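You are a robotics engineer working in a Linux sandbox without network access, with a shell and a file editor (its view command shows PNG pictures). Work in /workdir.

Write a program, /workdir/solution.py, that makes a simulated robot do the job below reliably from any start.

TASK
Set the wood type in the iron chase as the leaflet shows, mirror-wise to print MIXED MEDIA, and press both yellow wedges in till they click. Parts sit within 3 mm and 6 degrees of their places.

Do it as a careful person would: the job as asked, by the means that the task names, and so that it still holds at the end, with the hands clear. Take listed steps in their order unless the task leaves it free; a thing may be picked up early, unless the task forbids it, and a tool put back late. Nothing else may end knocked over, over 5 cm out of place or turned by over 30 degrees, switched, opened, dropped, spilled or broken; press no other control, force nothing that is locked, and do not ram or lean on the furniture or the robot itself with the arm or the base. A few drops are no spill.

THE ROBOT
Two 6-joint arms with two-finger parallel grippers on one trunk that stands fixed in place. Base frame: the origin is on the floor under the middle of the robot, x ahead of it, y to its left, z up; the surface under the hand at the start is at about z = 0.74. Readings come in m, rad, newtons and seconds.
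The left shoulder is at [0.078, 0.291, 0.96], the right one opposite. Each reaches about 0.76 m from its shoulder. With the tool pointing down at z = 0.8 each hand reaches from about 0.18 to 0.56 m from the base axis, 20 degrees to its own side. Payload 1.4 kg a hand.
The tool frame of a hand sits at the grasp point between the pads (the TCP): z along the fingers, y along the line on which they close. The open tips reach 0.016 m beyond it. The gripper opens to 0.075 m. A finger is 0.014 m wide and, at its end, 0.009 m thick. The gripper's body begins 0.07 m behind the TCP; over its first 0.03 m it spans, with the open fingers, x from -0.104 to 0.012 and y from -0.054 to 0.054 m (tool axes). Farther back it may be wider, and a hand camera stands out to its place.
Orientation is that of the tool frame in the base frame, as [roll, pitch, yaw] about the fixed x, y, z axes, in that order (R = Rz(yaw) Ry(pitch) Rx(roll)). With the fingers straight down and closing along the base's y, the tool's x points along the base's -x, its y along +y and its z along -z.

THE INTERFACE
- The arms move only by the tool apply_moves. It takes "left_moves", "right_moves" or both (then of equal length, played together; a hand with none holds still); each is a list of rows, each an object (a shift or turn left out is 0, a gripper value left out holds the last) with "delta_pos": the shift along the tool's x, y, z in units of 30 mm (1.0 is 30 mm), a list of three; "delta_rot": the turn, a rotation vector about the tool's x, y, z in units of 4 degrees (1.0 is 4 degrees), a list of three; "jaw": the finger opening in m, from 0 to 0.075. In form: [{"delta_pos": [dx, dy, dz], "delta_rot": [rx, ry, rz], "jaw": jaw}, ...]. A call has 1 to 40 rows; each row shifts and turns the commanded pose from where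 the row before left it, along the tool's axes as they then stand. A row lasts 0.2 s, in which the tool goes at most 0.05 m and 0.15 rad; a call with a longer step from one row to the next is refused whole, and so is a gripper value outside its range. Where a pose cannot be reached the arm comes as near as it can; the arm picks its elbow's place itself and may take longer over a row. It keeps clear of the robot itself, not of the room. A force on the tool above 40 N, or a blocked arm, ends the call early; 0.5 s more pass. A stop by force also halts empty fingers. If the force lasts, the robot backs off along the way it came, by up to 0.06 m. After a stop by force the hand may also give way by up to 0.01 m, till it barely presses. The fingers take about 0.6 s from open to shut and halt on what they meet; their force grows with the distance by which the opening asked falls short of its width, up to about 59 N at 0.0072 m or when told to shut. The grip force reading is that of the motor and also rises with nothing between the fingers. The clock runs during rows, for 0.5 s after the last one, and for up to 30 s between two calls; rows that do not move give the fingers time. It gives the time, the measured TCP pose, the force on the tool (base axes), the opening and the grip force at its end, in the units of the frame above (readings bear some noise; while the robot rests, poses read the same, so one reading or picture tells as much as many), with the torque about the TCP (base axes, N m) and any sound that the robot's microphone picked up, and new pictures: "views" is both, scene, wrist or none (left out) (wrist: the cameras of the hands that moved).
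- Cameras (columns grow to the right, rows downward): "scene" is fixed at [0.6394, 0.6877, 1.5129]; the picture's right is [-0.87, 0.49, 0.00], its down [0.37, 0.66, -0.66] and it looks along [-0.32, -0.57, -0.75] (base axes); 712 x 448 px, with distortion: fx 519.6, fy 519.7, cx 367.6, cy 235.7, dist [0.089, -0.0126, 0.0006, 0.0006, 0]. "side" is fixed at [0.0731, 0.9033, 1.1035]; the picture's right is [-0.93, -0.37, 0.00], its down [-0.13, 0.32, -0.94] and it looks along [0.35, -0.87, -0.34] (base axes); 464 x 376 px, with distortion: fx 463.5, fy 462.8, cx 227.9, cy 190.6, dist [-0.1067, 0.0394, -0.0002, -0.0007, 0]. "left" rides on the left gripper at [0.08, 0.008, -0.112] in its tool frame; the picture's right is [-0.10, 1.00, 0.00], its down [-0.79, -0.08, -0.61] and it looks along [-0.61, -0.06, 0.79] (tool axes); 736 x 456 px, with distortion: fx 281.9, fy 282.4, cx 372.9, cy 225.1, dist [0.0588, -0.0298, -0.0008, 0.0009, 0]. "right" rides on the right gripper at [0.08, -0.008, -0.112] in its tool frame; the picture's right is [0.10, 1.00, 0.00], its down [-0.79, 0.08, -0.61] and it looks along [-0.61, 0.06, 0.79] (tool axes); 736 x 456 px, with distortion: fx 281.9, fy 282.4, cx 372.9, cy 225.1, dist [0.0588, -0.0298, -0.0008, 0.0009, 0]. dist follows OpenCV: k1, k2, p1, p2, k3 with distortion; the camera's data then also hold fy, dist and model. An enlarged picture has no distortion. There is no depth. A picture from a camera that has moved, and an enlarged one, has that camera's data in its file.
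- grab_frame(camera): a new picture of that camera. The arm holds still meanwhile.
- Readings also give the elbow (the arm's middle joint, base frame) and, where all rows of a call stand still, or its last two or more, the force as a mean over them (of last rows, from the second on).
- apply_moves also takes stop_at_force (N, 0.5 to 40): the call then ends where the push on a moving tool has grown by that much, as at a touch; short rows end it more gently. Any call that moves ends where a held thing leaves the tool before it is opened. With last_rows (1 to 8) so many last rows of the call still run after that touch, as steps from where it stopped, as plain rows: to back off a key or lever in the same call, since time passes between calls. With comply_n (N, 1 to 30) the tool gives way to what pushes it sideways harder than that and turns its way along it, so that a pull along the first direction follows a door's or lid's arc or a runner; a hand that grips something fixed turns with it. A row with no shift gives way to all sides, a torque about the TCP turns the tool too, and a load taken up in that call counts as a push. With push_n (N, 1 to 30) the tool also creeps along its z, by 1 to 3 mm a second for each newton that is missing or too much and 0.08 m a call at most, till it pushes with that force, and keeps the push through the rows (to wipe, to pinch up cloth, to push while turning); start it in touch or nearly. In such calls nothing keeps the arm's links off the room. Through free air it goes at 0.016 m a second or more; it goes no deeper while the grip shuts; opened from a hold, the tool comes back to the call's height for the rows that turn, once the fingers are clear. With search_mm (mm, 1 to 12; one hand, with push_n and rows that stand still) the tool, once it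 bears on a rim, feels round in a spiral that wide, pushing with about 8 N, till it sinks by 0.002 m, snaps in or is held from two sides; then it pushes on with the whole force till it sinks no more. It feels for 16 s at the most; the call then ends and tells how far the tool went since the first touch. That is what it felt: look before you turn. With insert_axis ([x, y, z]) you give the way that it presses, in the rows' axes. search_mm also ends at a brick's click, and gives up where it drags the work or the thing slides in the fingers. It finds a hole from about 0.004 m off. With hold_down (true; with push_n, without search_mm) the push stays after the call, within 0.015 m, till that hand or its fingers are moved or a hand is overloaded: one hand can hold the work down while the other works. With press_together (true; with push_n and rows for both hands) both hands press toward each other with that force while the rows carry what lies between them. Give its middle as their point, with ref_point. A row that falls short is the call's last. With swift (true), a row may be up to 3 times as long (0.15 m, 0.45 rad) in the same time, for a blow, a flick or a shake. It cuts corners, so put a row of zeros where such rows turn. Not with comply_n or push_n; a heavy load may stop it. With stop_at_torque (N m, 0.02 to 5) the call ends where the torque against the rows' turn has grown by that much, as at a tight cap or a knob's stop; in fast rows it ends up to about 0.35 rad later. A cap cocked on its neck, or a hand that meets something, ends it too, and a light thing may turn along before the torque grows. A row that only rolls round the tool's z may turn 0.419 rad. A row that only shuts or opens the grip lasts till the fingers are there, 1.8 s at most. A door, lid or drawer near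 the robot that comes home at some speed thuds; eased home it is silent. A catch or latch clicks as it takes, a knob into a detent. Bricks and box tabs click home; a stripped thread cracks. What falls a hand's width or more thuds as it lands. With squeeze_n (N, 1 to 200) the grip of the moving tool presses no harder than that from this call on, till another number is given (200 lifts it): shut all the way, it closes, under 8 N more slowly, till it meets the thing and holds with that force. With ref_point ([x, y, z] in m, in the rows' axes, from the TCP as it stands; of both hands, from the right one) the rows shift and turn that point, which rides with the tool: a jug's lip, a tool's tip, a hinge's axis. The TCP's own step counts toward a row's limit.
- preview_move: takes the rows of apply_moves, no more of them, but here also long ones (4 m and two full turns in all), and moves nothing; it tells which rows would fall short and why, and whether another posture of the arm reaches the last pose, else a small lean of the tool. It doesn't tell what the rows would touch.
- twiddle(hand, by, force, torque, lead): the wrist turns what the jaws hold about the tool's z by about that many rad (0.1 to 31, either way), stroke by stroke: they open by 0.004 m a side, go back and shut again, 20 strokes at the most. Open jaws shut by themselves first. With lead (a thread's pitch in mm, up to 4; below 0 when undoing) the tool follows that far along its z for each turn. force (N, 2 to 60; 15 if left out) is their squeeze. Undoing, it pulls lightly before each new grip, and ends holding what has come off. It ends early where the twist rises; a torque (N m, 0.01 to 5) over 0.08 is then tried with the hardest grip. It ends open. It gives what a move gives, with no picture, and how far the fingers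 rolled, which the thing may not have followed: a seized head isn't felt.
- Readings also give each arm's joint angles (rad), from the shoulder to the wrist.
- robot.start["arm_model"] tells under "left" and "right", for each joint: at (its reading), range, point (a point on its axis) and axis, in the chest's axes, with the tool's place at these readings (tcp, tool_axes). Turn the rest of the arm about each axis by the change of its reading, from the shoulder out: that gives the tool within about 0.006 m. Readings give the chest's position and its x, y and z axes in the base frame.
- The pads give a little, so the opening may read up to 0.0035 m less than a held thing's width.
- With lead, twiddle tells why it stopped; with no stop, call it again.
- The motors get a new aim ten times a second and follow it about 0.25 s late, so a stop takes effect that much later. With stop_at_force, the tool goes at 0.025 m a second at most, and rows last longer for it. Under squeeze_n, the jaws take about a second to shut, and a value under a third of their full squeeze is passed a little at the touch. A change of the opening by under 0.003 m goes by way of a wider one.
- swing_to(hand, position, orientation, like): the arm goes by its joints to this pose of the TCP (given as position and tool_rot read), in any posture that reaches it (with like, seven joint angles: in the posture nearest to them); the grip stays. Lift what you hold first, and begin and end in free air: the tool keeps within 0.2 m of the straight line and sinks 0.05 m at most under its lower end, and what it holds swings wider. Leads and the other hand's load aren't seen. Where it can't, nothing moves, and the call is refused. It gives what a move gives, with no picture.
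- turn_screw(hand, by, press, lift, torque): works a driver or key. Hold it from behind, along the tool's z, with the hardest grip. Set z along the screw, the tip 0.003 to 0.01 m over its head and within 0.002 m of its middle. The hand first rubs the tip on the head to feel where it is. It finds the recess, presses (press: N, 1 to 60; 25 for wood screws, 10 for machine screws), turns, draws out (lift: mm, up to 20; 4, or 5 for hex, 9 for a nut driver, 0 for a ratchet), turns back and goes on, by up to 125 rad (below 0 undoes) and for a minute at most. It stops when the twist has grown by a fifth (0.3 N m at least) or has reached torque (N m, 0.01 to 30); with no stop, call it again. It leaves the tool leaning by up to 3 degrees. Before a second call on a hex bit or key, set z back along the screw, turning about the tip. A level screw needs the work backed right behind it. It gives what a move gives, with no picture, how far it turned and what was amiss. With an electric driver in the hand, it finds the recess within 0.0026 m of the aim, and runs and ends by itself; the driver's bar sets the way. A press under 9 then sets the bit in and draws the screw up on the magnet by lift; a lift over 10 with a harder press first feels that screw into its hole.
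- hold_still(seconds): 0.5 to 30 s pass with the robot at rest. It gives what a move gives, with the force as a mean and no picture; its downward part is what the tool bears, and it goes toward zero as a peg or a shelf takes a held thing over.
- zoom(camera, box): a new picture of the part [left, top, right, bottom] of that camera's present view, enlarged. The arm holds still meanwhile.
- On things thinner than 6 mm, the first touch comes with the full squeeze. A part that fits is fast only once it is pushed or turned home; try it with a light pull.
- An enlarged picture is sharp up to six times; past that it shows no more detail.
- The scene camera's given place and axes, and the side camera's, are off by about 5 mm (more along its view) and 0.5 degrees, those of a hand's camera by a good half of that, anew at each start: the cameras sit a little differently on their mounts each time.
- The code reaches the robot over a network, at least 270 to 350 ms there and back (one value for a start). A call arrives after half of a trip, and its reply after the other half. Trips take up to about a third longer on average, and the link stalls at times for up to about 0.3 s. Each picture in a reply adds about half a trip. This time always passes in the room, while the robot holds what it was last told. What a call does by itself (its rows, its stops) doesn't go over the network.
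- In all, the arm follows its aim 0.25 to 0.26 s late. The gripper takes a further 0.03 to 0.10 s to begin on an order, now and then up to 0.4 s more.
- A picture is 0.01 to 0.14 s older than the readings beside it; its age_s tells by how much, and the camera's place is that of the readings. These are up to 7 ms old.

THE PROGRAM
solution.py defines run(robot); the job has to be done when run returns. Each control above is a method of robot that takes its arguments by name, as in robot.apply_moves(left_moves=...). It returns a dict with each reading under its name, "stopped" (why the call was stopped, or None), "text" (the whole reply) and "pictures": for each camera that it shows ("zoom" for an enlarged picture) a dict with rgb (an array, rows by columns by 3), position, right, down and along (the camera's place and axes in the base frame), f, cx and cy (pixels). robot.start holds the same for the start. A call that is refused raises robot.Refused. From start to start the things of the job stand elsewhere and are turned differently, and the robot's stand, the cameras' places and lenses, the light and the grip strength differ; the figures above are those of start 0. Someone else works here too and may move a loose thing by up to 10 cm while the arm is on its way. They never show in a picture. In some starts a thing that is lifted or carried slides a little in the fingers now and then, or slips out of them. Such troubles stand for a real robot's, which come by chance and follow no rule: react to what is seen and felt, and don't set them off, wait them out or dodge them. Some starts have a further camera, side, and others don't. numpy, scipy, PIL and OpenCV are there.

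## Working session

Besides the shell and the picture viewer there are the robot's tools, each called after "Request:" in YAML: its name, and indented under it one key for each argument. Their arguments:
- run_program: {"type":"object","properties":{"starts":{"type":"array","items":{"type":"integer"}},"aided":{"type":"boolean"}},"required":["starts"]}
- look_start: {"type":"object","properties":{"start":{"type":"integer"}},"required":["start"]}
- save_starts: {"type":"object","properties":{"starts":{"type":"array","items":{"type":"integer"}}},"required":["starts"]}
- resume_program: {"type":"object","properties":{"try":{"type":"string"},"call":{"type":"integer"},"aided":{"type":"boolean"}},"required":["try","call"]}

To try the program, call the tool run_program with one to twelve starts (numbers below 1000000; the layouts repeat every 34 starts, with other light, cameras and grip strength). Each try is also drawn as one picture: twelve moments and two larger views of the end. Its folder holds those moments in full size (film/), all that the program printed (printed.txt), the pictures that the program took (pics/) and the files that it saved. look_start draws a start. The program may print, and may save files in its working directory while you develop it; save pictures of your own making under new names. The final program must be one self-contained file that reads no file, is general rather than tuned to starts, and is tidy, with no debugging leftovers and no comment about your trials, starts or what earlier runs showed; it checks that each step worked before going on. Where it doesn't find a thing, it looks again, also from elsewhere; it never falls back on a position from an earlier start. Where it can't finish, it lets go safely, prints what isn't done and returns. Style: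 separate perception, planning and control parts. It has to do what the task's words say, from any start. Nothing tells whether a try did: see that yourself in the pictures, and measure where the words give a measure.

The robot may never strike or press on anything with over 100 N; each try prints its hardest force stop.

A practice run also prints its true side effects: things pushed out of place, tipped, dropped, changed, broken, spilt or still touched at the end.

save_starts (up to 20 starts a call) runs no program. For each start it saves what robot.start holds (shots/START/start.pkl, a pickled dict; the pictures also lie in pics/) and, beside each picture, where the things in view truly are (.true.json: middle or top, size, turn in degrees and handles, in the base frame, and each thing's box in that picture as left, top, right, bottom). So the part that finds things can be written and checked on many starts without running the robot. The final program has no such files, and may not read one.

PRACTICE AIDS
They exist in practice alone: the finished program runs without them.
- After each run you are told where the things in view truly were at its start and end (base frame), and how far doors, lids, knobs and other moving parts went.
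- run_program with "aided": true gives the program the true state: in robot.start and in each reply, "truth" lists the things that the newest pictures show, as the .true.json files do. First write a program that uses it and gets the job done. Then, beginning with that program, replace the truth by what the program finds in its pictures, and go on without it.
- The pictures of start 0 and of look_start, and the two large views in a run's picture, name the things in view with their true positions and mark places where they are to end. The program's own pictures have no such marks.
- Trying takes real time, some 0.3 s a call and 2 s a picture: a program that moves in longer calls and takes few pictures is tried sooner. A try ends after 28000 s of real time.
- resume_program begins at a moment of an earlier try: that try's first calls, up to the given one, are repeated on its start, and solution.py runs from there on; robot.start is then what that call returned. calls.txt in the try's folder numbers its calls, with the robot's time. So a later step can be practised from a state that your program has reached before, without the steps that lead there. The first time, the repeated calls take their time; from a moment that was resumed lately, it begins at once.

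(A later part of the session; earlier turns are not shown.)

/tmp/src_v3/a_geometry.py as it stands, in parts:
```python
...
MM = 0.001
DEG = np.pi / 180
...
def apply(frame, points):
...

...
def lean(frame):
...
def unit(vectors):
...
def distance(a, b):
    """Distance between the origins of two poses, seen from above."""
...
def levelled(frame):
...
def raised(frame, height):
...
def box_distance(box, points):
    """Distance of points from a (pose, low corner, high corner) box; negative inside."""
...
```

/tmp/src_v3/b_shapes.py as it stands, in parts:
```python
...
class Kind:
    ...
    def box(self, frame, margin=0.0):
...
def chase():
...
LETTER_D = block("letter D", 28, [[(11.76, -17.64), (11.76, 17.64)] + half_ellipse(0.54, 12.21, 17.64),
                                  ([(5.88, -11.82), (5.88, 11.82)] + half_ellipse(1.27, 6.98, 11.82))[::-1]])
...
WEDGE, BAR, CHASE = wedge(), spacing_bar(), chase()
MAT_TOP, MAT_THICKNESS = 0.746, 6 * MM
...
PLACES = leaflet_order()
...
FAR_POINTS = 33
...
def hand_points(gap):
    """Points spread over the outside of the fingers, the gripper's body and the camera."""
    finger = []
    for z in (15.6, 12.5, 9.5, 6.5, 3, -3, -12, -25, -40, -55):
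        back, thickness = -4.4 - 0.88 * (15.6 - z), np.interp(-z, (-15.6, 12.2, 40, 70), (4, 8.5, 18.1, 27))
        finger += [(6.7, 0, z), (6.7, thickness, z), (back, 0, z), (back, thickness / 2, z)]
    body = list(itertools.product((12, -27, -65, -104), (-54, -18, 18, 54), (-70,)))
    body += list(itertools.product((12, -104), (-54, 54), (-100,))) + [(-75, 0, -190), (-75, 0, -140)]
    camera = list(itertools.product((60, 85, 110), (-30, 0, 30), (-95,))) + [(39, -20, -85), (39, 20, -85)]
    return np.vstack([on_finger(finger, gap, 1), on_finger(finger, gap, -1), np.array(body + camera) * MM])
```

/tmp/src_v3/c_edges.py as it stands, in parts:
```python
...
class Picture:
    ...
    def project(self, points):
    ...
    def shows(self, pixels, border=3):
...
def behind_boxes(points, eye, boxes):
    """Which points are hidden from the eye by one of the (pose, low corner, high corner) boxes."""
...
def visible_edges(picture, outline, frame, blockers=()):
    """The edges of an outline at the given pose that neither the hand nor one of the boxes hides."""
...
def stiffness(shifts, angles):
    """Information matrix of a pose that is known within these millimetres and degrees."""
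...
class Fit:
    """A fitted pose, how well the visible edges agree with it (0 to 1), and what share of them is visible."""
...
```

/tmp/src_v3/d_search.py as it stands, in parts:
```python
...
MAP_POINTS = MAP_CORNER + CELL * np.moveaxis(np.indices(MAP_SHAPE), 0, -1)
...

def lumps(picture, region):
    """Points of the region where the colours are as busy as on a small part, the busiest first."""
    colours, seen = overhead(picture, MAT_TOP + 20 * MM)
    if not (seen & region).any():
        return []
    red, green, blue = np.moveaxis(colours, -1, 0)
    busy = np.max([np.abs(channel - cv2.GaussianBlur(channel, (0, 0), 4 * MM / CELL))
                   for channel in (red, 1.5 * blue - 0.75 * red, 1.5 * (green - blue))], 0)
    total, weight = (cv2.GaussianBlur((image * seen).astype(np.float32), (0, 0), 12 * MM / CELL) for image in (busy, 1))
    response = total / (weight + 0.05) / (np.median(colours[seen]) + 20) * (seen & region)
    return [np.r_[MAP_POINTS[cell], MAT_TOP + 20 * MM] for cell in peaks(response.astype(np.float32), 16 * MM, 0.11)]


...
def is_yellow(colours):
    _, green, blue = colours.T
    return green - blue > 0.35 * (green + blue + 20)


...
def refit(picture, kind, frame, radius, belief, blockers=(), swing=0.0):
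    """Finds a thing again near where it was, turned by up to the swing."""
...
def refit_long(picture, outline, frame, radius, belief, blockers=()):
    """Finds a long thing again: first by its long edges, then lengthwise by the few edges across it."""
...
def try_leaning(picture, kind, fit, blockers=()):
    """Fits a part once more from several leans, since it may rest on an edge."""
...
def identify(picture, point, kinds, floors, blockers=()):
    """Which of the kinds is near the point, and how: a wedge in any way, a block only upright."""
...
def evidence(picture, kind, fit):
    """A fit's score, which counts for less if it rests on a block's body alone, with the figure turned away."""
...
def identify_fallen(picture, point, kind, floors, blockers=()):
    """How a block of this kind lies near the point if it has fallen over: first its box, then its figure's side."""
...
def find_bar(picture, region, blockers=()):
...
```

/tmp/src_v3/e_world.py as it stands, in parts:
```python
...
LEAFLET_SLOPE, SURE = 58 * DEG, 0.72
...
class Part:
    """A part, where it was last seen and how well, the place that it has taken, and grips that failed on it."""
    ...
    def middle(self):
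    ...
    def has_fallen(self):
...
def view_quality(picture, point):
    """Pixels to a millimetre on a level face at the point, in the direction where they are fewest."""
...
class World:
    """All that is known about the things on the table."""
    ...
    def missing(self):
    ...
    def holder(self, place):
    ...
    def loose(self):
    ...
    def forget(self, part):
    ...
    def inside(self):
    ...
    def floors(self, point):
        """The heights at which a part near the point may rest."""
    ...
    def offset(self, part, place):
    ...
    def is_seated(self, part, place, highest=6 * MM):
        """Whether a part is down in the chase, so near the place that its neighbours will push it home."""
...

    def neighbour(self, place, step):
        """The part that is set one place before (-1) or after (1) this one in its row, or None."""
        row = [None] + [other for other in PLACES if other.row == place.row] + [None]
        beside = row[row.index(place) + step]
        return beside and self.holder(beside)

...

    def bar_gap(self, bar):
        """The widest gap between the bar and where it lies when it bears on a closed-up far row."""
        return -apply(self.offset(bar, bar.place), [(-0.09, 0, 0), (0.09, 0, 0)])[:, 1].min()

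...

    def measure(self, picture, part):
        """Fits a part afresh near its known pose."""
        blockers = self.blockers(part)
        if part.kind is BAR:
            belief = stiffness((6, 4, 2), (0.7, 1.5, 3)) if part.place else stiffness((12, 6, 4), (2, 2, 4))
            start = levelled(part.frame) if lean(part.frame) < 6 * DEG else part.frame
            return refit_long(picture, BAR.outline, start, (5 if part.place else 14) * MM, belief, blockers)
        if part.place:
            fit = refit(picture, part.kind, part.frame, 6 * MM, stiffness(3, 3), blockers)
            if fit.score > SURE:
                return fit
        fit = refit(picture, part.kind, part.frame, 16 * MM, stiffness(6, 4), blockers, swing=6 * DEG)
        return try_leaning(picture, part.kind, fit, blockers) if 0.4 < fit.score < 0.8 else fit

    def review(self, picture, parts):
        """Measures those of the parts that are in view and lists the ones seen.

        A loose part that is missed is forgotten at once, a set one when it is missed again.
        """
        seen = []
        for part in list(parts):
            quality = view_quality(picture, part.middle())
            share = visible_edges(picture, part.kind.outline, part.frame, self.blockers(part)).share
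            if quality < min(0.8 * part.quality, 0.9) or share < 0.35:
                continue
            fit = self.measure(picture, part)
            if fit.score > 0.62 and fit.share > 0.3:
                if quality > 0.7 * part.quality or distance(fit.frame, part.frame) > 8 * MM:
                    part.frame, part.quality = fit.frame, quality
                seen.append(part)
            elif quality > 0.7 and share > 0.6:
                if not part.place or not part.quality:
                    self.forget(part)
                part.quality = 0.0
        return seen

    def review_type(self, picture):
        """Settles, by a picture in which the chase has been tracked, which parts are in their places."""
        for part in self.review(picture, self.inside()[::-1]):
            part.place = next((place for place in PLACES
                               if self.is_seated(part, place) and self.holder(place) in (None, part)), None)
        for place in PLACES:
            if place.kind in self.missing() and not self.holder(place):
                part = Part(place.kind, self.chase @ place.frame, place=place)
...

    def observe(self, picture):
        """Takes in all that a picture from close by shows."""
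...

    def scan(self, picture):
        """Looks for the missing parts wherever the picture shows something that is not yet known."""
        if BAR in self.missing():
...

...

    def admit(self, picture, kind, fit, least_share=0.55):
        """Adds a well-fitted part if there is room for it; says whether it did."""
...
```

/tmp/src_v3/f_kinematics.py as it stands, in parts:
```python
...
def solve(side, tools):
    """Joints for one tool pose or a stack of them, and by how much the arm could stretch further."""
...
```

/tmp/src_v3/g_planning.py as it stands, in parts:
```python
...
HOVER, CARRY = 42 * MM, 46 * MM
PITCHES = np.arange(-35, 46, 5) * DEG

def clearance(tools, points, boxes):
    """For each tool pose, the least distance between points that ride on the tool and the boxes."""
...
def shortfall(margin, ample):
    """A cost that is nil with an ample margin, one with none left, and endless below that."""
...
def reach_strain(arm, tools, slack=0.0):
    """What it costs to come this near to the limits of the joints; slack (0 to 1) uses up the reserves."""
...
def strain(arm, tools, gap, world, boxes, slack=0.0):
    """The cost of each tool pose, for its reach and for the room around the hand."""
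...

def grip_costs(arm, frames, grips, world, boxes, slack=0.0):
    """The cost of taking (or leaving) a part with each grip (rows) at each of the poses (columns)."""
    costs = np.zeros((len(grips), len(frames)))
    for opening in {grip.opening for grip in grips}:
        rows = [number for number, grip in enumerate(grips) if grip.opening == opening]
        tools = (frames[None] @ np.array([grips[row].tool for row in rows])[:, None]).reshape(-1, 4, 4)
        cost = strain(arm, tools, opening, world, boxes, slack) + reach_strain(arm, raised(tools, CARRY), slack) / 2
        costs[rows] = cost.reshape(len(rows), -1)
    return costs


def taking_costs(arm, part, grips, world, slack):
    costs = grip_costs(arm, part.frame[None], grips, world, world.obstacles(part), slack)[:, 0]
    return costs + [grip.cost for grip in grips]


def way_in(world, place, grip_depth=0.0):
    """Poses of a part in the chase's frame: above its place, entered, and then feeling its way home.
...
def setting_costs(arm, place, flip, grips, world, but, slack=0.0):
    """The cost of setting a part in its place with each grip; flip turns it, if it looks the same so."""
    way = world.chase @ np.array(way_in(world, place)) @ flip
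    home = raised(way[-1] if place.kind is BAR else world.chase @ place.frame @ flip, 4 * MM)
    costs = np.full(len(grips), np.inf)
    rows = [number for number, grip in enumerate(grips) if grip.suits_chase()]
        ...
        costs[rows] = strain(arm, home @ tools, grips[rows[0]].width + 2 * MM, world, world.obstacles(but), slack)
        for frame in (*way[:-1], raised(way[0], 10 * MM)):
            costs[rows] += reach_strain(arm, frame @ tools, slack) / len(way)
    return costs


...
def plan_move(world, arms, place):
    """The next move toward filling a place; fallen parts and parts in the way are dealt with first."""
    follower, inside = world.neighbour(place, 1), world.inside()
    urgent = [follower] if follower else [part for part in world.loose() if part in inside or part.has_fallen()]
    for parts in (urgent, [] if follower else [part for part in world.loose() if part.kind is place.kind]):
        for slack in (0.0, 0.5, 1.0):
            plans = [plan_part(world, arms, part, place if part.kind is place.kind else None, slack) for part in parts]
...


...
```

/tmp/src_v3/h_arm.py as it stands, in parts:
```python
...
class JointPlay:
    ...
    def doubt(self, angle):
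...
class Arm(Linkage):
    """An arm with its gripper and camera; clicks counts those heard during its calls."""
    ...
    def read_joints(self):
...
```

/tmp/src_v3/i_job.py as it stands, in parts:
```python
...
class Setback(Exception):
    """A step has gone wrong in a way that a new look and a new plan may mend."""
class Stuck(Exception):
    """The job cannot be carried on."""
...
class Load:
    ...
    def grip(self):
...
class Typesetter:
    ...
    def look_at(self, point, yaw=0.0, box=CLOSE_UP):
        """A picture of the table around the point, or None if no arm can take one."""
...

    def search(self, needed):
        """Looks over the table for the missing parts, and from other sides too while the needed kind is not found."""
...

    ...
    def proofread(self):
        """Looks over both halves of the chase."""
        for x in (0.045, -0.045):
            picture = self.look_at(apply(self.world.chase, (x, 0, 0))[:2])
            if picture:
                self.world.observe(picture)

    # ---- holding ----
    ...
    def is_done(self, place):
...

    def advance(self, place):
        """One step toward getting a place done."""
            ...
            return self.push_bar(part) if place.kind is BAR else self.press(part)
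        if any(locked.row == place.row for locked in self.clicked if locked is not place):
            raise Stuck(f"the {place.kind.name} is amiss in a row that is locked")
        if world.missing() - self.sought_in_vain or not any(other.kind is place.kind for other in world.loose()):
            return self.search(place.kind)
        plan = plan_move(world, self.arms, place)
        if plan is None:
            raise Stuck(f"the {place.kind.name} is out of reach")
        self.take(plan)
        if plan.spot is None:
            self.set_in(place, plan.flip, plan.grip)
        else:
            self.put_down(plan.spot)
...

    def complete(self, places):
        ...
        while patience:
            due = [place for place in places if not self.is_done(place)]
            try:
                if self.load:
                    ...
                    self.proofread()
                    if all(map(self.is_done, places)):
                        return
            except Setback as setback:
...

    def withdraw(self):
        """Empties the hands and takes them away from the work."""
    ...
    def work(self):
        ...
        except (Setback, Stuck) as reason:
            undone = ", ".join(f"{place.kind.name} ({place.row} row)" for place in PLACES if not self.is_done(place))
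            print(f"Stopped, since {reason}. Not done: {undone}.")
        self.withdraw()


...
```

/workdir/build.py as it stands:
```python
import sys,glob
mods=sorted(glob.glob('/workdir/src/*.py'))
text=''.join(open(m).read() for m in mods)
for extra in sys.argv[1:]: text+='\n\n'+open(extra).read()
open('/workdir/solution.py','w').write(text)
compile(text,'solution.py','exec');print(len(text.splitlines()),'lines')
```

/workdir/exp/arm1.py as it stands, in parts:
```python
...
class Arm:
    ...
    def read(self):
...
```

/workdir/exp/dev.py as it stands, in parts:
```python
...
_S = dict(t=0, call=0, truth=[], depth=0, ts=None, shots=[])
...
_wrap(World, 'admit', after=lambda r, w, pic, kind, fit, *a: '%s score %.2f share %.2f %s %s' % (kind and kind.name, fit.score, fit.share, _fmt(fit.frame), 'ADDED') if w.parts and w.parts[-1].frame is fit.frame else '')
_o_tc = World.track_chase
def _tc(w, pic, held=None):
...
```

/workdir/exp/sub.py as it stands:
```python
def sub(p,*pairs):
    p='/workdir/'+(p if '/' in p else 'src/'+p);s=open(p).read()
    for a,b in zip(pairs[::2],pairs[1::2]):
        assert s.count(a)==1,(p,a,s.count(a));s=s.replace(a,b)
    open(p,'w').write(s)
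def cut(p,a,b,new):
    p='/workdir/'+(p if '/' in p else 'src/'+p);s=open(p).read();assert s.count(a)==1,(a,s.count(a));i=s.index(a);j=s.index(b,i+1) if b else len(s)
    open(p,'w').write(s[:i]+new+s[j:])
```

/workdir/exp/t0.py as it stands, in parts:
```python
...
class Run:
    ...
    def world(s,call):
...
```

```bash
cd /workdir; export OMP_NUM_THREADS=1 OPENBLAS_NUM_THREADS=1; cat > /tmp/e1.py <<'E'
exec(open('/workdir/exp/sub.py').read())
sub('b_shapes.py','''    camera = list(itertools.product((60, 85, 110), (-30, 0, 30), (-95,))) + [(39, -20, -85), (39, 20, -85)]
''','''    camera = [(x, y, z) for x, z in ((62, -108), (84, -102), (104, -118)) for y in (-25, 0, 25)]
    camera += [(39, -20, -105), (39, 20, -105)]
''')
sub('g_planning.py','np.arange(-35, 46, 5)','np.arange(-35, 51, 5)')
sub('d_search.py','''    _, green, blue = colours.T
    return green - blue > 0.35 * (green + blue + 20)
''','''    """Which colours are a wedge's yellow; it pales in bright light."""
    _, green, blue = colours.T
    return green - blue > np.minimum(0.34, 0.42 - 0.00085 * green) * (green + blue + 20)
''',
'''def lumps(picture, region):
    """Points of the region where the colours are as busy as on a small part, the busiest first."""
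''','''def lumps(picture, region, known):
    """Points of the region where the colours are as busy as on a small part, the busiest first;
    what the known boxes cover does not count."""
''',
'''    total, weight = (cv2.GaussianBlur((image * seen)''','''    cells = np.c_[MAP_POINTS[seen], np.full(seen.sum(), MAT_TOP + 20 * MM)]
    eye = picture.camera[:3, 3]
    busy[seen] *= ~behind_boxes(cells + 0.05 * unit(cells - eye), eye, known)
    total, weight = (cv2.GaussianBlur((image * seen)''')
cut('e_world.py','    def measure(','    def review_type','''    def measure(self, picture, part):
        """Fits a part afresh near its known pose; a set part is taken to have moved only on good evidence."""
        blockers, unmoved = self.blockers(part), Fit(part.frame)
        if part.kind is BAR:
            belief = stiffness((6, 4, 2), (0.7, 1.5, 3)) if part.place else stiffness((12, 6, 4), (2, 2, 4))
            start = levelled(part.frame) if lean(part.frame) < 6 * DEG else part.frame
            return refit_long(picture, BAR.outline, start, (5 if part.place else 14) * MM, belief, blockers)
        if part.place:
            unmoved = refit(picture, part.kind, part.frame, 6 * MM, stiffness(3, 3), blockers)
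            if unmoved.score > SURE:
                return unmoved
        fit = refit(picture, part.kind, part.frame, 16 * MM, stiffness(6, 4), blockers, swing=6 * DEG)
        if 0.4 < fit.score < 0.8:
            fit = try_leaning(picture, part.kind, fit, blockers)
        return fit if fit.score > unmoved.score + 0.08 else unmoved

    def review(self, picture, parts):
        """Measures those of the parts that are in view and lists the ones seen.

        A loose part that is missed is forgotten at once.  A set one that is missed, or seems out of
        its place, is at first only doubted, by a quality of nil.
        """
        seen = []
        for part in list(parts):
            quality = view_quality(picture, part.middle())
            share = visible_edges(picture, part.kind.outline, part.frame, self.blockers(part)).share
            if quality < min(0.8 * part.quality, 0.9) or share < 0.35:
                continue
            fit, trusted = self.measure(picture, part), part.place and part.quality
            strayed = trusted and not self.is_seated(Part(part.kind, fit.frame), part.place)
            if fit.score > 0.62 and fit.share > 0.3 and not strayed:
                if quality > 0.7 * part.quality or distance(fit.frame, part.frame) > 8 * MM:
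                    part.frame, part.quality = fit.frame, quality
                seen.append(part)
            elif quality > 0.7 and share > 0.6:
                if not trusted:
                    self.forget(part)
                part.quality = 0.0
        return seen

''')
cut('e_world.py','    def scan(self','    def admit','''    def novelties(self, picture, least_quality):
        """Points at which the picture shows something unknown, as long as small parts are missing."""
        tried, known = [], None
        while known != len(self.parts):
            known = len(self.parts)
            for point in lumps(picture, self.table.region, [part.box(3 * MM) for part in self.loose()]):
                if (set(self.missing()) - {BAR} and view_quality(picture, point) > least_quality
                        and all(box_distance(part.box(), point - 10 * MM * Z) > 4 * MM for part in self.loose())
                        and all(np.linalg.norm(point - other) > 8 * MM for other in tried)):
                    tried.append(point)
                    yield point

    def scan(self, picture):
        """Looks for the missing parts wherever the picture shows something that is not yet known."""
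        if BAR in self.missing():
            self.admit(picture, BAR, find_bar(picture, self.table.region, self.blockers()))
        for point in self.novelties(picture, 0.45):
            wanted = [kind for kind in self.missing() if kind is not BAR]
            self.admit(picture, *identify(picture, point, wanted, self.floors(point), self.blockers()))

    def scan_fallen(self, picture):
        """Looks likewise for missing blocks that have fallen over."""
        for point in self.novelties(picture, 1.0):
            fits = [(kind, identify_fallen(picture, point, kind, self.floors(point), self.blockers()))
                    for kind in self.missing() if kind not in (BAR, WEDGE)]
            if fits:
                self.admit(picture, *max(fits, key=lambda entry: entry[1].score))

''')
cut('g_planning.py','def grip_costs','def taking_costs','''def grip_costs(arm, frames, grips, world, boxes, slack=0.0):
    """The cost of taking (or leaving) a part with each grip (rows) at each of the poses (columns).

    The shut fingers must not catch a neighbour along with the part.
    """
    costs = np.zeros((len(grips), len(frames)))
    for width, opening in {(grip.width, grip.opening) for grip in grips}:
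        rows = [number for number, grip in enumerate(grips) if (grip.width, grip.opening) == (width, opening)]
        tools = (frames[None] @ np.array([grips[row].tool for row in rows])[:, None]).reshape(-1, 4, 4)
        cost = strain(arm, tools, opening, world, boxes, slack) + reach_strain(arm, raised(tools, CARRY), slack) / 2
        within, fingers = np.isfinite(cost), hand_points(width)[:-FAR_POINTS]
        cost[within] += shortfall(clearance(tools[within], fingers, boxes) - (1 - slack) * MM, 2 * MM)
        costs[rows] = cost.reshape(len(rows), -1)
    return costs


''')
sub('g_planning.py','''    follower, inside = world.neighbour(place, 1), world.inside()
    urgent = [follower] if follower else [part for part in world.loose() if part in inside or part.has_fallen()]
    for parts in (urgent, [] if follower else [part for part in world.loose() if part.kind is place.kind]):
''','''    followers, inside = world.row_part(place, 1), world.inside()
    urgent = followers[-1:] or [part for part in world.loose() if part in inside or part.has_fallen()]
    for parts in (urgent, [] if followers else [part for part in world.loose() if part.kind is place.kind]):
''')
cut('e_world.py','    def neighbour(','    def bar_gap','''    def row_part(self, place, way):
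        """The parts that are set before (-1) or after (1) a place in its row, the nearest first."""
        others = PLACES[PLACES.index(place)::way][1:]
        return [self.holder(other) for other in others if other.row == place.row and self.holder(other)]

    def lag(self, place):
        """By how much the row before a place falls short of being closed up."""
        return max([0.0] + [-self.offset(part, part.place)[0, 3] for part in self.row_part(place, -1)[:1]])

''')
sub('i_job.py','''        """Looks over both halves of the chase."""
        for x in (0.045, -0.045):
            picture = self.look_at(apply(self.world.chase, (x, 0, 0))[:2])
            if picture:
                self.world.observe(picture)
''','''        """Looks over both halves of the chase, and once more at each part that is then in doubt."""
        for x in (0.045, -0.045):
            self.examine(apply(self.world.chase, (x, 0, 0)))
        for part in self.world.inside():
            if not part.quality:
                self.examine(part.middle())
''',
'''    def search(self, needed):''','''    def examine(self, point):
        picture = self.look_at(point[:2])
        if picture:
            self.world.observe(picture)

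    def search(self, needed):''',
'''        if any(locked.row == place.row for locked in self.clicked if locked is not place):
            raise Stuck(f"the {place.kind.name} is amiss in a row that is locked")
''','',
'''        if plan is None:
            raise Stuck(f"the {place.kind.name} is out of reach")
''','''        if plan is None:
            for part in [part for part in world.loose() if part.kind is place.kind]:
                part.quality = 0.0
                self.examine(part.middle())
            raise Setback(f"no grip is found for the {place.kind.name}")
''',
'''            due = [place for place in places if not self.is_done(place)]
''','''            due = self.due(places)
''',
'''                    if all(map(self.is_done, places)):
''','''                    if not self.due(places):
''',
'''    def advance(self, place):''','''    def due(self, places):
        """Those of the places that are not done, but for any in a row that is already locked."""
        locked = [place.row for place in self.clicked]
        return [place for place in places if not self.is_done(place) and place.row not in locked]

    def advance(self, place):''',
'''            undone = ", ".join(f"{place.kind.name} ({place.row} row)" for place in PLACES if not self.is_done(place))
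            print(f"Stopped, since {reason}. Not done: {undone}.")
        self.withdraw()
''','''            print(f"Stopped, since {reason}.")
        self.withdraw()
        undone = [f"{place.kind.name} ({place.row} row)" for place in PLACES if not self.is_done(place)]
        print(f"Not done: {', '.join(undone)}." if undone else "The type is set and both wedges have clicked.")
''')
sub('exp/dev.py',"_o_tc = World.track_chase","""_o_send = Arm.send; _S['sends'] = []
def _send(arm, aims, jaw=None):
    import sys
    rec = dict(call=_S['call'] + 1, side=arm.side, before=arm.read_joints(), aim0=solve(arm.side, arm.aim)[0], aims=solve(arm.side, np.array(aims))[0], state=arm.play.state.copy(),
               touching=sys._getframe(1).f_locals.get('touching'), by=sys._getframe(2).f_code.co_name, loaded=bool(_S['ts'].load))
    r = _o_send(arm, aims, jaw); _S['sends'].append(dict(rec, after=arm.read_joints(), done=r, t=_S['t'])); pickle.dump(_S['sends'], open('sends.pkl', 'wb')); return r
Arm.send = _send
_o_tc = World.track_chase""")
E
python3 /tmp/e1.py; python3 exp/t_plan.py 17 10 18 & python3 exp/t_plan.py 9 3 16; wait
```

```text
9 19 20s Mr-5 Ir+0 Xl+10 ~Er-5 Er+0 Dl+5 dr+0 br+10 sr+0 ~Ml-5w Mr+0 ~Er-5w Er+0 Dl+0 ~Ir-5w Ir+0 Al+0 wr+5 wl+15
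17 20 22s Ml+30 Ir+30 Xl+35 ~Er+0 El+25 Dl+15 dl+10 ~bl-9/-20[4.5] bl+5 sr+15 ~Ml-5 Ml+20 ~Er+35[3.8] El+30 Dl+10 Ir+45[3.4] Al-10 wl-5 ~wl+25w[2.6] wl-5
3 17 14s Ml+0 Il+0 Xl+10 Er+0 Dl+10 dr+15 bl+15 sr+0 Ml-20 ~Er+0 El+0 ~Dl+0 Dl+0 Ir+15 Al+0 wr+5 wl+0
10 18 20s Mr+45 ~Ir+30w[3.3] Il+30 Xl+40 Er+35 Dl+15 dr+45[2.5] bl+15 sr+40 ~Mr+45[4.7] Ml+20 Er+35 Dl-20 ~Il+40w[3.5] Il+15 Al+0 wl-5 wr+45[3.1]
16 19 16s ~Mr+5w Mr+0 Ir+0 Xl+20 Er+25 Dl+5 dl+10 bl+45 sr+15 ~Ml+15w Ml+15 ~El+40[3.3] Er+5 ~Dl+15 Dl+5 Ir+15 Al+0 wl+15 wl+20
18 19 19s Ml-5 Il-10 Xl+5 ~Er+10w El-10 Dl+5 dl+15 ~bl+0/20[4.1] bl+0 sl+25 Ml-20 El+45[2.7] ~Dl+30 Dl+0 Il+45[2.8] Al+0 wl+0 ~wr-5w wl+0
```

```bash
cd /workdir; export OMP_NUM_THREADS=1 OPENBLAS_NUM_THREADS=1; python3 - <<'E'
exec(open('/workdir/exp/sub.py').read())
sub('g_planning.py','''        for frame in (*way[:-1], raised(way[0], 10 * MM)):
''','''        costs[rows] += 2.5 * (tools[:, 2, 2] > -np.cos(FLATTEST_VIEW))
        for frame in (*way[:-1], raised(way[0], 10 * MM)):
''','''PITCHES = np.arange(-35, 51, 5) * DEG
''','''PITCHES, FLATTEST_VIEW = np.arange(-35, 51, 5) * DEG, 37 * DEG
''','''flip turns it, if it looks the same so."""''','''flip turns it, if it looks the same so.

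    A hand pitched far forward costs extra, since its camera then sees the chase too flatly.
    """''')
E
cat > /tmp/v1.py <<'E'
exec(open('/workdir/exp/t0.py').read())
def scan_at(run,point,kind,lo,hi):
    R=Run(run)
    for c,d in R.shots.items():
        if not lo<=c<=hi or d['chase'] is None: continue
        pic=R.pic(c);p=np.r_[point,.76]
        if not pic.shows(pic.project(p),20) or view_quality(pic,p)<.45: continue
        W=R.world(c);W.parts=[q for q in W.parts if not (np.linalg.norm(q.middle()[:2]-point)<.015 and not q.place)]
        if kind not in W.missing(): continue
        n=len(W.parts);t=time.time();W.scan(pic);t1=time.time();n1=len(W.parts)
        print(run,c,'q%.1f'%view_quality(pic,p),'%.1fs'%(t1-t),[(q.kind.name,q.middle()[:2]*1e3,q.frame[2,2].round(1)) for q in W.parts[n:]],flush=True)
if sys.argv[1]=='a': scan_at('018_start16',np.array([.303,-.188]),WEDGE,0,120)
else:
    R=Run('018_start10');d=R.shots[max(R.shots)]
    T={}
    for c,d in R.shots.items():
        for t in d['truth']:
            if c>470 and ('letter d' in t['name'] or 'letter i' in t['name']): T[t['name']]=(c,np.array(t['centre'])*1e3,t['tilt'])
    print(T)
E
python3 /tmp/v1.py a & python3 /tmp/v1.py b; wait
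```

```text
{'letter i block': (534, array([512.,   0., 763.]), 0), 'letter d block': (534, array([476., 227., 758.]), 0)}
018_start16 53 q2.4 2.3s [('yellow wedge', array([ 311.6, -178.2]), np.float64(0.0))]
018_start16 55 q1.8 3.0s [('yellow wedge', array([ 314.2, -177.5]), np.float64(-0.0))]
018_start16 97 q2.1 1.3s [('yellow wedge', array([ 314.8, -180.2]), np.float64(0.1))]
018_start16 99 q2.2 1.2s [('yellow wedge', array([ 314.7, -179.7]), np.float64(0.1))]
018_start16 103 q2.1 1.3s [('yellow wedge', array([ 314.2, -178.5]), np.float64(0.1))]
```

```bash
cd /workdir; export OMP_NUM_THREADS=1 OPENBLAS_NUM_THREADS=1; cat > /tmp/v2.py <<'E'
exec(open('/tmp/v1.py').read().split("if sys.argv")[0])
R=Run('018_start10')
for c,d in R.shots.items():
    if not 452<=c<=500: continue
    pic=R.pic(c);p=np.r_[.470,.222,.76]
    if not pic.shows(pic.project(p),20) or view_quality(pic,p)<.45: continue
    W=R.world(c);W.parts=[q for q in W.parts if not (q.kind is LETTER_D and (q.place is None or q.place.row=='near'))]
    n=len(W.parts);t=time.time();W.scan(pic);t1=time.time()
    print(c,'q%.1f'%view_quality(pic,p),'%.1fs'%(t1-t),[q.kind.name for q in W.loose()[:n]],[(q.kind.name,q.middle()[:2]*1e3,q.frame[2,2].round(1)) for q in W.parts[n:]],flush=True)
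E
python3 /tmp/v2.py & (python3 exp/dry.py 0 17 | tail -12); wait
```

```text
455 q2.2 2.4s ['yellow wedge', 'letter I'] []
460 q2.2 2.3s ['yellow wedge', 'letter I', 'letter D'] [('letter D', array([483.4, 222.4]), np.float64(1.0))]
464 q1.3 5.7s ['yellow wedge', 'letter I', 'letter D'] [('letter D', array([486.4, 218.9]), np.float64(1.0))]
466 q1.3 7.8s ['yellow wedge', 'letter I', 'letter D'] [('letter D', array([484.2, 220.9]), np.float64(1.0))]
482 q1.6 5.1s ['yellow wedge', 'letter I', 'letter D'] [('letter D', array([482.7, 219.9]), np.float64(1.0))]
The type is set and both wedges have clicked.
0 rows 1992 calls 253 pics 147 cpu 45
Setback: the fingers do not get around the letter M.
The type is set and both wedges have clicked.
17 rows 2381 calls 312 pics 175 cpu 50
```

```bash
cd /workdir; export OMP_NUM_THREADS=1 OPENBLAS_NUM_THREADS=1; python3 build.py exp/dev.py; timeout 500 python3 exp/replay.py 012_start0 40; grep -c . /tmp/log.txt; grep -E 'Traceback|!!' /tmp/log.txt | head
```

```text
2302 lines
limit reached, cpu 54
145
```

Request:
run_program:
  starts: [10,16,17,19,6,1]
  aided: true

```text
start 10: the program ran to its end; ended at 1058 s after 452 calls; force stops 0; side effects: none; picture: runs/019_start10/film.png
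truly, at the start (base frame, m): iron chase middle [0.482, 0.05, 0.754], turned -90.0 degrees; letter m block middle [0.649, -0.007, 0.758], turned 12.0 degrees; letter i block middle [0.647, 0.072, 0.758], turned 78.0 degrees; letter x block middle [0.651, 0.223, 0.758], turned -141.0 degrees; letter e block middle [0.63, -0.327, 0.758], turned -131.0 degrees; letter d block middle [0.521, 0.407, 0.758], turned -52.0 degrees; red diamond block middle [0.575, -0.3, 0.758], turned -178.0 degrees; blue star block middle [0.642, -0.156, 0.758], turned 59.0 degrees; letter m block middle [0.583, 0.06, 0.758], turned -175.0 degrees; letter e block middle [0.388, -0.263, 0.758], turned -139.0 degrees; letter d block middle [0.435, 0.384, 0.758], turned -118.0 degrees; letter i block middle [0.636, -0.279, 0.758], turned -79.0 degrees; letter a block middle [0.366, 0.344, 0.755], turned 68.0 degrees; spacing bar middle [0.572, 0.347, 0.752], turned -1.0 degrees; yellow wedge middle [0.371, 0.265, 0.754], turned -51.0 degrees; yellow wedge middle [0.508, -0.209, 0.756], turned 54.0 degrees
truly, at the end (base frame, m): iron chase middle [0.482, 0.05, 0.754], turned -90.0 degrees; letter m block middle [0.453, 0.005, 0.763], turned -90.0 degrees; letter i block middle [0.453, 0.084, 0.763], turned 90.0 degrees; letter x block middle [0.512, 0.024, 0.763], turned 90.0 degrees; letter e block middle [0.453, 0.035, 0.763], turned -90.0 degrees; letter d block middle [0.512, 0.078, 0.763], turned -90.0 degrees; red diamond block middle [0.512, 0.109, 0.763], turned -90.0 degrees; blue star block middle [0.453, -0.029, 0.763], turned 90.0 degrees; letter m block middle [0.512, -0.026, 0.763], turned -90.0 degrees; letter e block middle [0.512, 0.051, 0.763], turned -90.0 degrees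; letter d block middle [0.453, 0.062, 0.763], turned -90.0 degrees; letter i block middle [0.512, 0.0, 0.763], turned -90.0 degrees; letter a block middle [0.453, 0.109, 0.763], turned -90.0 degrees; spacing bar middle [0.483, 0.049, 0.757], turned -90.0 degrees; yellow wedge middle [0.512, 0.135, 0.762], turned 90.0 degrees; yellow wedge middle [0.453, 0.135, 0.762], turned 90.0 degrees
The type is set and both wedges have clicked.

start 16: the program ran to its end; ended at 1057 s after 446 calls; force stops 0; side effects: none; picture: runs/019_start16/film.png
truly, at the start (base frame, m): iron chase middle [0.432, 0.0, 0.754], turned -90.0 degrees; letter m block middle [0.329, 0.106, 0.757], turned 83.0 degrees; letter i block middle [0.586, -0.278, 0.758], turned -165.0 degrees; letter x block middle [0.375, 0.35, 0.758], turned -81.0 degrees; letter e block middle [0.582, -0.17, 0.758], turned 138.0 degrees; letter d block middle [0.574, 0.294, 0.758], turned -179.0 degrees; red diamond block middle [0.325, -0.103, 0.756], turned -80.0 degrees; blue star block middle [0.559, -0.378, 0.758], turned -32.0 degrees; letter m block middle [0.57, 0.229, 0.758], turned -146.0 degrees; letter e block middle [0.635, 0.064, 0.758], turned 176.0 degrees; letter d block middle [0.39, 0.149, 0.758], turned -81.0 degrees; letter i block middle [0.383, -0.378, 0.758], turned 115.0 degrees; letter a block middle [0.375, 0.256, 0.758], turned -108.0 degrees; spacing bar middle [0.561, -0.033, 0.752], turned 97.0 degrees; yellow wedge middle [0.481, 0.213, 0.756], turned 30.0 degrees; yellow wedge middle [0.303, -0.188, 0.748], turned -53.0 degrees
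truly, at the end (base frame, m): iron chase middle [0.433, -0.001, 0.754], turned -90.0 degrees; letter m block middle [0.462, -0.076, 0.763], turned -90.0 degrees; letter i block middle [0.403, 0.034, 0.763], turned -90.0 degrees; letter x block middle [0.462, -0.026, 0.763], turned 90.0 degrees; letter e block middle [0.462, 0.001, 0.763], turned -90.0 degrees; letter d block middle [0.403, 0.012, 0.763], turned -90.0 degrees; red diamond block middle [0.462, 0.059, 0.763], turned -90.0 degrees; blue star block middle [0.403, -0.079, 0.763], turned 90.0 degrees; letter m block middle [0.403, -0.045, 0.763], turned -90.0 degrees; letter e block middle [0.403, -0.015, 0.763], turned -90.0 degrees; letter d block middle [0.462, 0.028, 0.763], turned -90.0 degrees; letter i block middle [0.462, -0.05, 0.763], turned -90.0 degrees; letter a block middle [0.404, 0.059, 0.763], turned -90.0 degrees; spacing bar middle [0.433, -0.001, 0.757], turned 90.0 degrees; yellow wedge middle [0.462, 0.085, 0.762], turned -90.0 degrees; yellow wedge middle [0.403, 0.085, 0.762], turned 90.0 degrees
Setback: the yellow wedge is not where it was.
The type is set and both wedges have clicked.

start 17: the program ran to its end; ended at 1042 s after 455 calls; force stops 0; side effects: none; picture: runs/019_start17/film.png
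truly, at the start (base frame, m): iron chase middle [0.482, 0.05, 0.754], turned -90.0 degrees; letter m block middle [0.418, 0.25, 0.758], turned 50.0 degrees; letter i block middle [0.508, -0.305, 0.758], turned -29.0 degrees; letter x block middle [0.66, 0.312, 0.758], turned -13.0 degrees; letter e block middle [0.647, -0.231, 0.758], turned 28.0 degrees; letter d block middle [0.517, 0.203, 0.758], turned -41.0 degrees; red diamond block middle [0.37, -0.069, 0.756], turned 30.0 degrees; blue star block middle [0.557, -0.215, 0.758], turned 22.0 degrees; letter m block middle [0.525, 0.428, 0.758], turned -96.0 degrees; letter e block middle [0.43, -0.299, 0.758], turned 48.0 degrees; letter d block middle [0.41, 0.312, 0.758], turned -54.0 degrees; letter i block middle [0.688, -0.091, 0.758], turned -162.0 degrees; letter a block middle [0.361, 0.119, 0.754], turned 85.0 degrees; spacing bar middle [0.633, 0.09, 0.752], turned 85.0 degrees; yellow wedge middle [0.567, 0.356, 0.756], turned -87.0 degrees; yellow wedge middle [0.362, -0.164, 0.75], turned -162.0 degrees
truly, at the end (base frame, m): iron chase middle [0.483, 0.049, 0.754], turned -90.0 degrees; letter m block middle [0.512, -0.026, 0.763], turned -90.0 degrees; letter i block middle [0.512, 0.0, 0.763], turned 90.0 degrees; letter x block middle [0.512, 0.024, 0.763], turned -90.0 degrees; letter e block middle [0.453, 0.035, 0.763], turned -90.0 degrees; letter d block middle [0.453, 0.062, 0.763], turned -90.0 degrees; red diamond block middle [0.512, 0.109, 0.763], turned -90.0 degrees; blue star block middle [0.453, -0.029, 0.763], turned 90.0 degrees; letter m block middle [0.453, 0.005, 0.763], turned -90.0 degrees; letter e block middle [0.512, 0.051, 0.763], turned -90.0 degrees; letter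 d block middle [0.512, 0.078, 0.763], turned -90.0 degrees; letter i block middle [0.453, 0.084, 0.763], turned 90.0 degrees; letter a block middle [0.453, 0.109, 0.763], turned -90.0 degrees; spacing bar middle [0.483, 0.049, 0.757], turned -90.0 degrees; yellow wedge middle [0.512, 0.135, 0.762], turned 91.0 degrees; yellow wedge middle [0.453, 0.135, 0.762], turned -90.0 degrees
Setback: the letter I lies otherwise than thought.
The type is set and both wedges have clicked.

start 19: the program ran to its end; ended at 1397 s after 578 calls; force stops 0; side effects: none; picture: runs/019_start19/film.png
truly, at the start (base frame, m): iron chase middle [0.482, 0.1, 0.754], turned -90.0 degrees; letter m block middle [0.598, 0.255, 0.758], turned 54.0 degrees; letter i block middle [0.617, -0.282, 0.758], turned 5.0 degrees; letter x block middle [0.505, 0.372, 0.758], turned -99.0 degrees; letter e block middle [0.674, 0.184, 0.758], turned 7.0 degrees; letter d block middle [0.369, 0.313, 0.755], turned 139.0 degrees; red diamond block middle [0.47, -0.289, 0.758], turned 105.0 degrees; blue star block middle [0.65, -0.134, 0.758], turned 25.0 degrees; letter m block middle [0.447, 0.435, 0.758], turned -161.0 degrees; letter e block middle [0.542, -0.177, 0.758], turned 59.0 degrees; letter d block middle [0.509, 0.3, 0.758], turned -108.0 degrees; letter i block middle [0.401, -0.172, 0.758], turned 139.0 degrees; letter a block middle [0.657, 0.383, 0.758], turned -23.0 degrees; spacing bar middle [0.62, 0.041, 0.752], turned 120.0 degrees; yellow wedge middle [0.385, 0.182, 0.756], turned 47.0 degrees; yellow wedge middle [0.561, -0.321, 0.75], turned -22.0 degrees
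truly, at the end (base frame, m): iron chase middle [0.482, 0.1, 0.754], turned -90.0 degrees; letter m block middle [0.512, 0.024, 0.763], turned -90.0 degrees; letter i block middle [0.453, 0.134, 0.763], turned 90.0 degrees; letter x block middle [0.512, 0.074, 0.763], turned 90.0 degrees; letter e block middle [0.453, 0.085, 0.763], turned -90.0 degrees; letter d block middle [0.512, 0.128, 0.763], turned -90.0 degrees; red diamond block middle [0.512, 0.159, 0.763], turned -90.0 degrees; blue star block middle [0.453, 0.021, 0.763], turned 90.0 degrees; letter m block middle [0.453, 0.055, 0.763], turned -90.0 degrees; letter e block middle [0.512, 0.101, 0.763], turned -90.0 degrees; letter d block middle [0.453, 0.112, 0.763], turned -90.0 degrees; letter i block middle [0.512, 0.05, 0.763], turned 90.0 degrees; letter a block middle [0.453, 0.159, 0.763], turned -90.0 degrees; spacing bar middle [0.482, 0.099, 0.757], turned 90.0 degrees; yellow wedge middle [0.512, 0.185, 0.762], turned -90.0 degrees; yellow wedge middle [0.453, 0.185, 0.762], turned 90.0 degrees
Setback: the letter M does not go in.
Setback: the letter I is not where it was.
Setback: no grip is found for the letter I.
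Setback: the letter I lies otherwise than thought.
Setback: the letter I does not sit right.
Setback: the yellow wedge lies otherwise than thought.
Setback: the yellow wedge lies otherwise than thought.
Setback: the yellow wedge has slipped from the fingers.
The type is set and both wedges have clicked.

start 6: the program ran to its end; ended at 1261 s after 539 calls; force stops 0; side effects: none; picture: runs/019_start6/film.png
truly, at the start (base frame, m): iron chase middle [0.429, 0.0, 0.754], turned -90.0 degrees; letter m block middle [0.38, 0.36, 0.758], turned -118.0 degrees; letter i block middle [0.621, -0.05, 0.758], turned -108.0 degrees; letter x block middle [0.331, -0.043, 0.758], turned -9.0 degrees; letter e block middle [0.529, -0.122, 0.758], turned -86.0 degrees; letter d block middle [0.453, 0.248, 0.758], turned 7.0 degrees; red diamond block middle [0.348, -0.313, 0.758], turned 148.0 degrees; blue star block middle [0.586, -0.142, 0.758], turned -164.0 degrees; letter m block middle [0.333, 0.182, 0.758], turned 130.0 degrees; letter e block middle [0.519, -0.221, 0.758], turned -93.0 degrees; letter d block middle [0.54, 0.32, 0.758], turned 16.0 degrees; letter i block middle [0.545, -0.352, 0.758], turned -103.0 degrees; letter a block middle [0.602, 0.295, 0.758], turned -42.0 degrees; spacing bar middle [0.574, -0.001, 0.752], turned -88.0 degrees; yellow wedge middle [0.532, 0.025, 0.756], turned 25.0 degrees; yellow wedge middle [0.563, -0.299, 0.756], turned -70.0 degrees
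truly, at the end (base frame, m): iron chase middle [0.431, -0.001, 0.754], turned -90.0 degrees; letter m block middle [0.401, -0.045, 0.763], turned -90.0 degrees; letter i block middle [0.401, 0.034, 0.763], turned -90.0 degrees; letter x block middle [0.46, -0.027, 0.763], turned 90.0 degrees; letter e block middle [0.401, -0.015, 0.763], turned -90.0 degrees; letter d block middle [0.46, 0.027, 0.763], turned -90.0 degrees; red diamond block middle [0.46, 0.059, 0.763], turned -91.0 degrees; blue star block middle [0.401, -0.079, 0.763], turned -90.0 degrees; letter m block middle [0.46, -0.077, 0.763], turned -90.0 degrees; letter e block middle [0.46, 0.001, 0.763], turned -90.0 degrees; letter d block middle [0.401, 0.012, 0.763], turned -90.0 degrees; letter i block middle [0.46, -0.05, 0.763], turned 90.0 degrees; letter a block middle [0.401, 0.059, 0.763], turned -90.0 degrees; spacing bar middle [0.431, -0.001, 0.757], turned -91.0 degrees; yellow wedge middle [0.46, 0.085, 0.762], turned -90.0 degrees; yellow wedge middle [0.402, 0.085, 0.762], turned 90.0 degrees
Setback: the letter A lies otherwise than thought.
The type is set and both wedges have clicked.

start 1: the program ran to its end; ended at 1000 s after 417 calls; force stops 0; side effects: none; picture: runs/019_start1/film.png
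truly, at the start (base frame, m): iron chase middle [0.382, 0.05, 0.754], turned -90.0 degrees; letter m block middle [0.395, 0.439, 0.758], turned 8.0 degrees; letter i block middle [0.27, 0.031, 0.755], turned 138.0 degrees; letter x block middle [0.25, 0.165, 0.752], turned 8.0 degrees; letter e block middle [0.556, -0.109, 0.758], turned 12.0 degrees; letter d block middle [0.384, 0.259, 0.758], turned 74.0 degrees; red diamond block middle [0.531, -0.327, 0.758], turned 168.0 degrees; blue star block middle [0.548, -0.237, 0.758], turned -59.0 degrees; letter m block middle [0.273, 0.283, 0.756], turned -157.0 degrees; letter e block middle [0.346, -0.196, 0.758], turned 24.0 degrees; letter d block middle [0.489, 0.069, 0.758], turned -95.0 degrees; letter i block middle [0.346, -0.253, 0.758], turned -39.0 degrees; letter a block middle [0.579, 0.3, 0.758], turned -154.0 degrees; spacing bar middle [0.558, 0.094, 0.752], turned 92.0 degrees; yellow wedge middle [0.258, 0.113, 0.75], turned -53.0 degrees; yellow wedge middle [0.439, -0.241, 0.756], turned -109.0 degrees
truly, at the end (base frame, m): iron chase middle [0.382, 0.05, 0.754], turned -90.0 degrees; letter m block middle [0.412, -0.026, 0.763], turned -90.0 degrees; letter i block middle [0.353, 0.084, 0.763], turned -90.0 degrees; letter x block middle [0.412, 0.024, 0.763], turned -90.0 degrees; letter e block middle [0.353, 0.035, 0.763], turned -90.0 degrees; letter d block middle [0.412, 0.078, 0.763], turned -90.0 degrees; red diamond block middle [0.412, 0.109, 0.763], turned -90.0 degrees; blue star block middle [0.353, -0.029, 0.763], turned -90.0 degrees; letter m block middle [0.353, 0.005, 0.763], turned -90.0 degrees; letter e block middle [0.412, 0.051, 0.763], turned -90.0 degrees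; letter d block middle [0.353, 0.062, 0.763], turned -90.0 degrees; letter i block middle [0.412, 0.0, 0.763], turned 90.0 degrees; letter a block middle [0.353, 0.11, 0.763], turned -90.0 degrees; spacing bar middle [0.382, 0.05, 0.757], turned -90.0 degrees; yellow wedge middle [0.412, 0.135, 0.762], turned 90.0 degrees; yellow wedge middle [0.353, 0.135, 0.762], turned -89.0 degrees
The type is set and both wedges have clicked.
```

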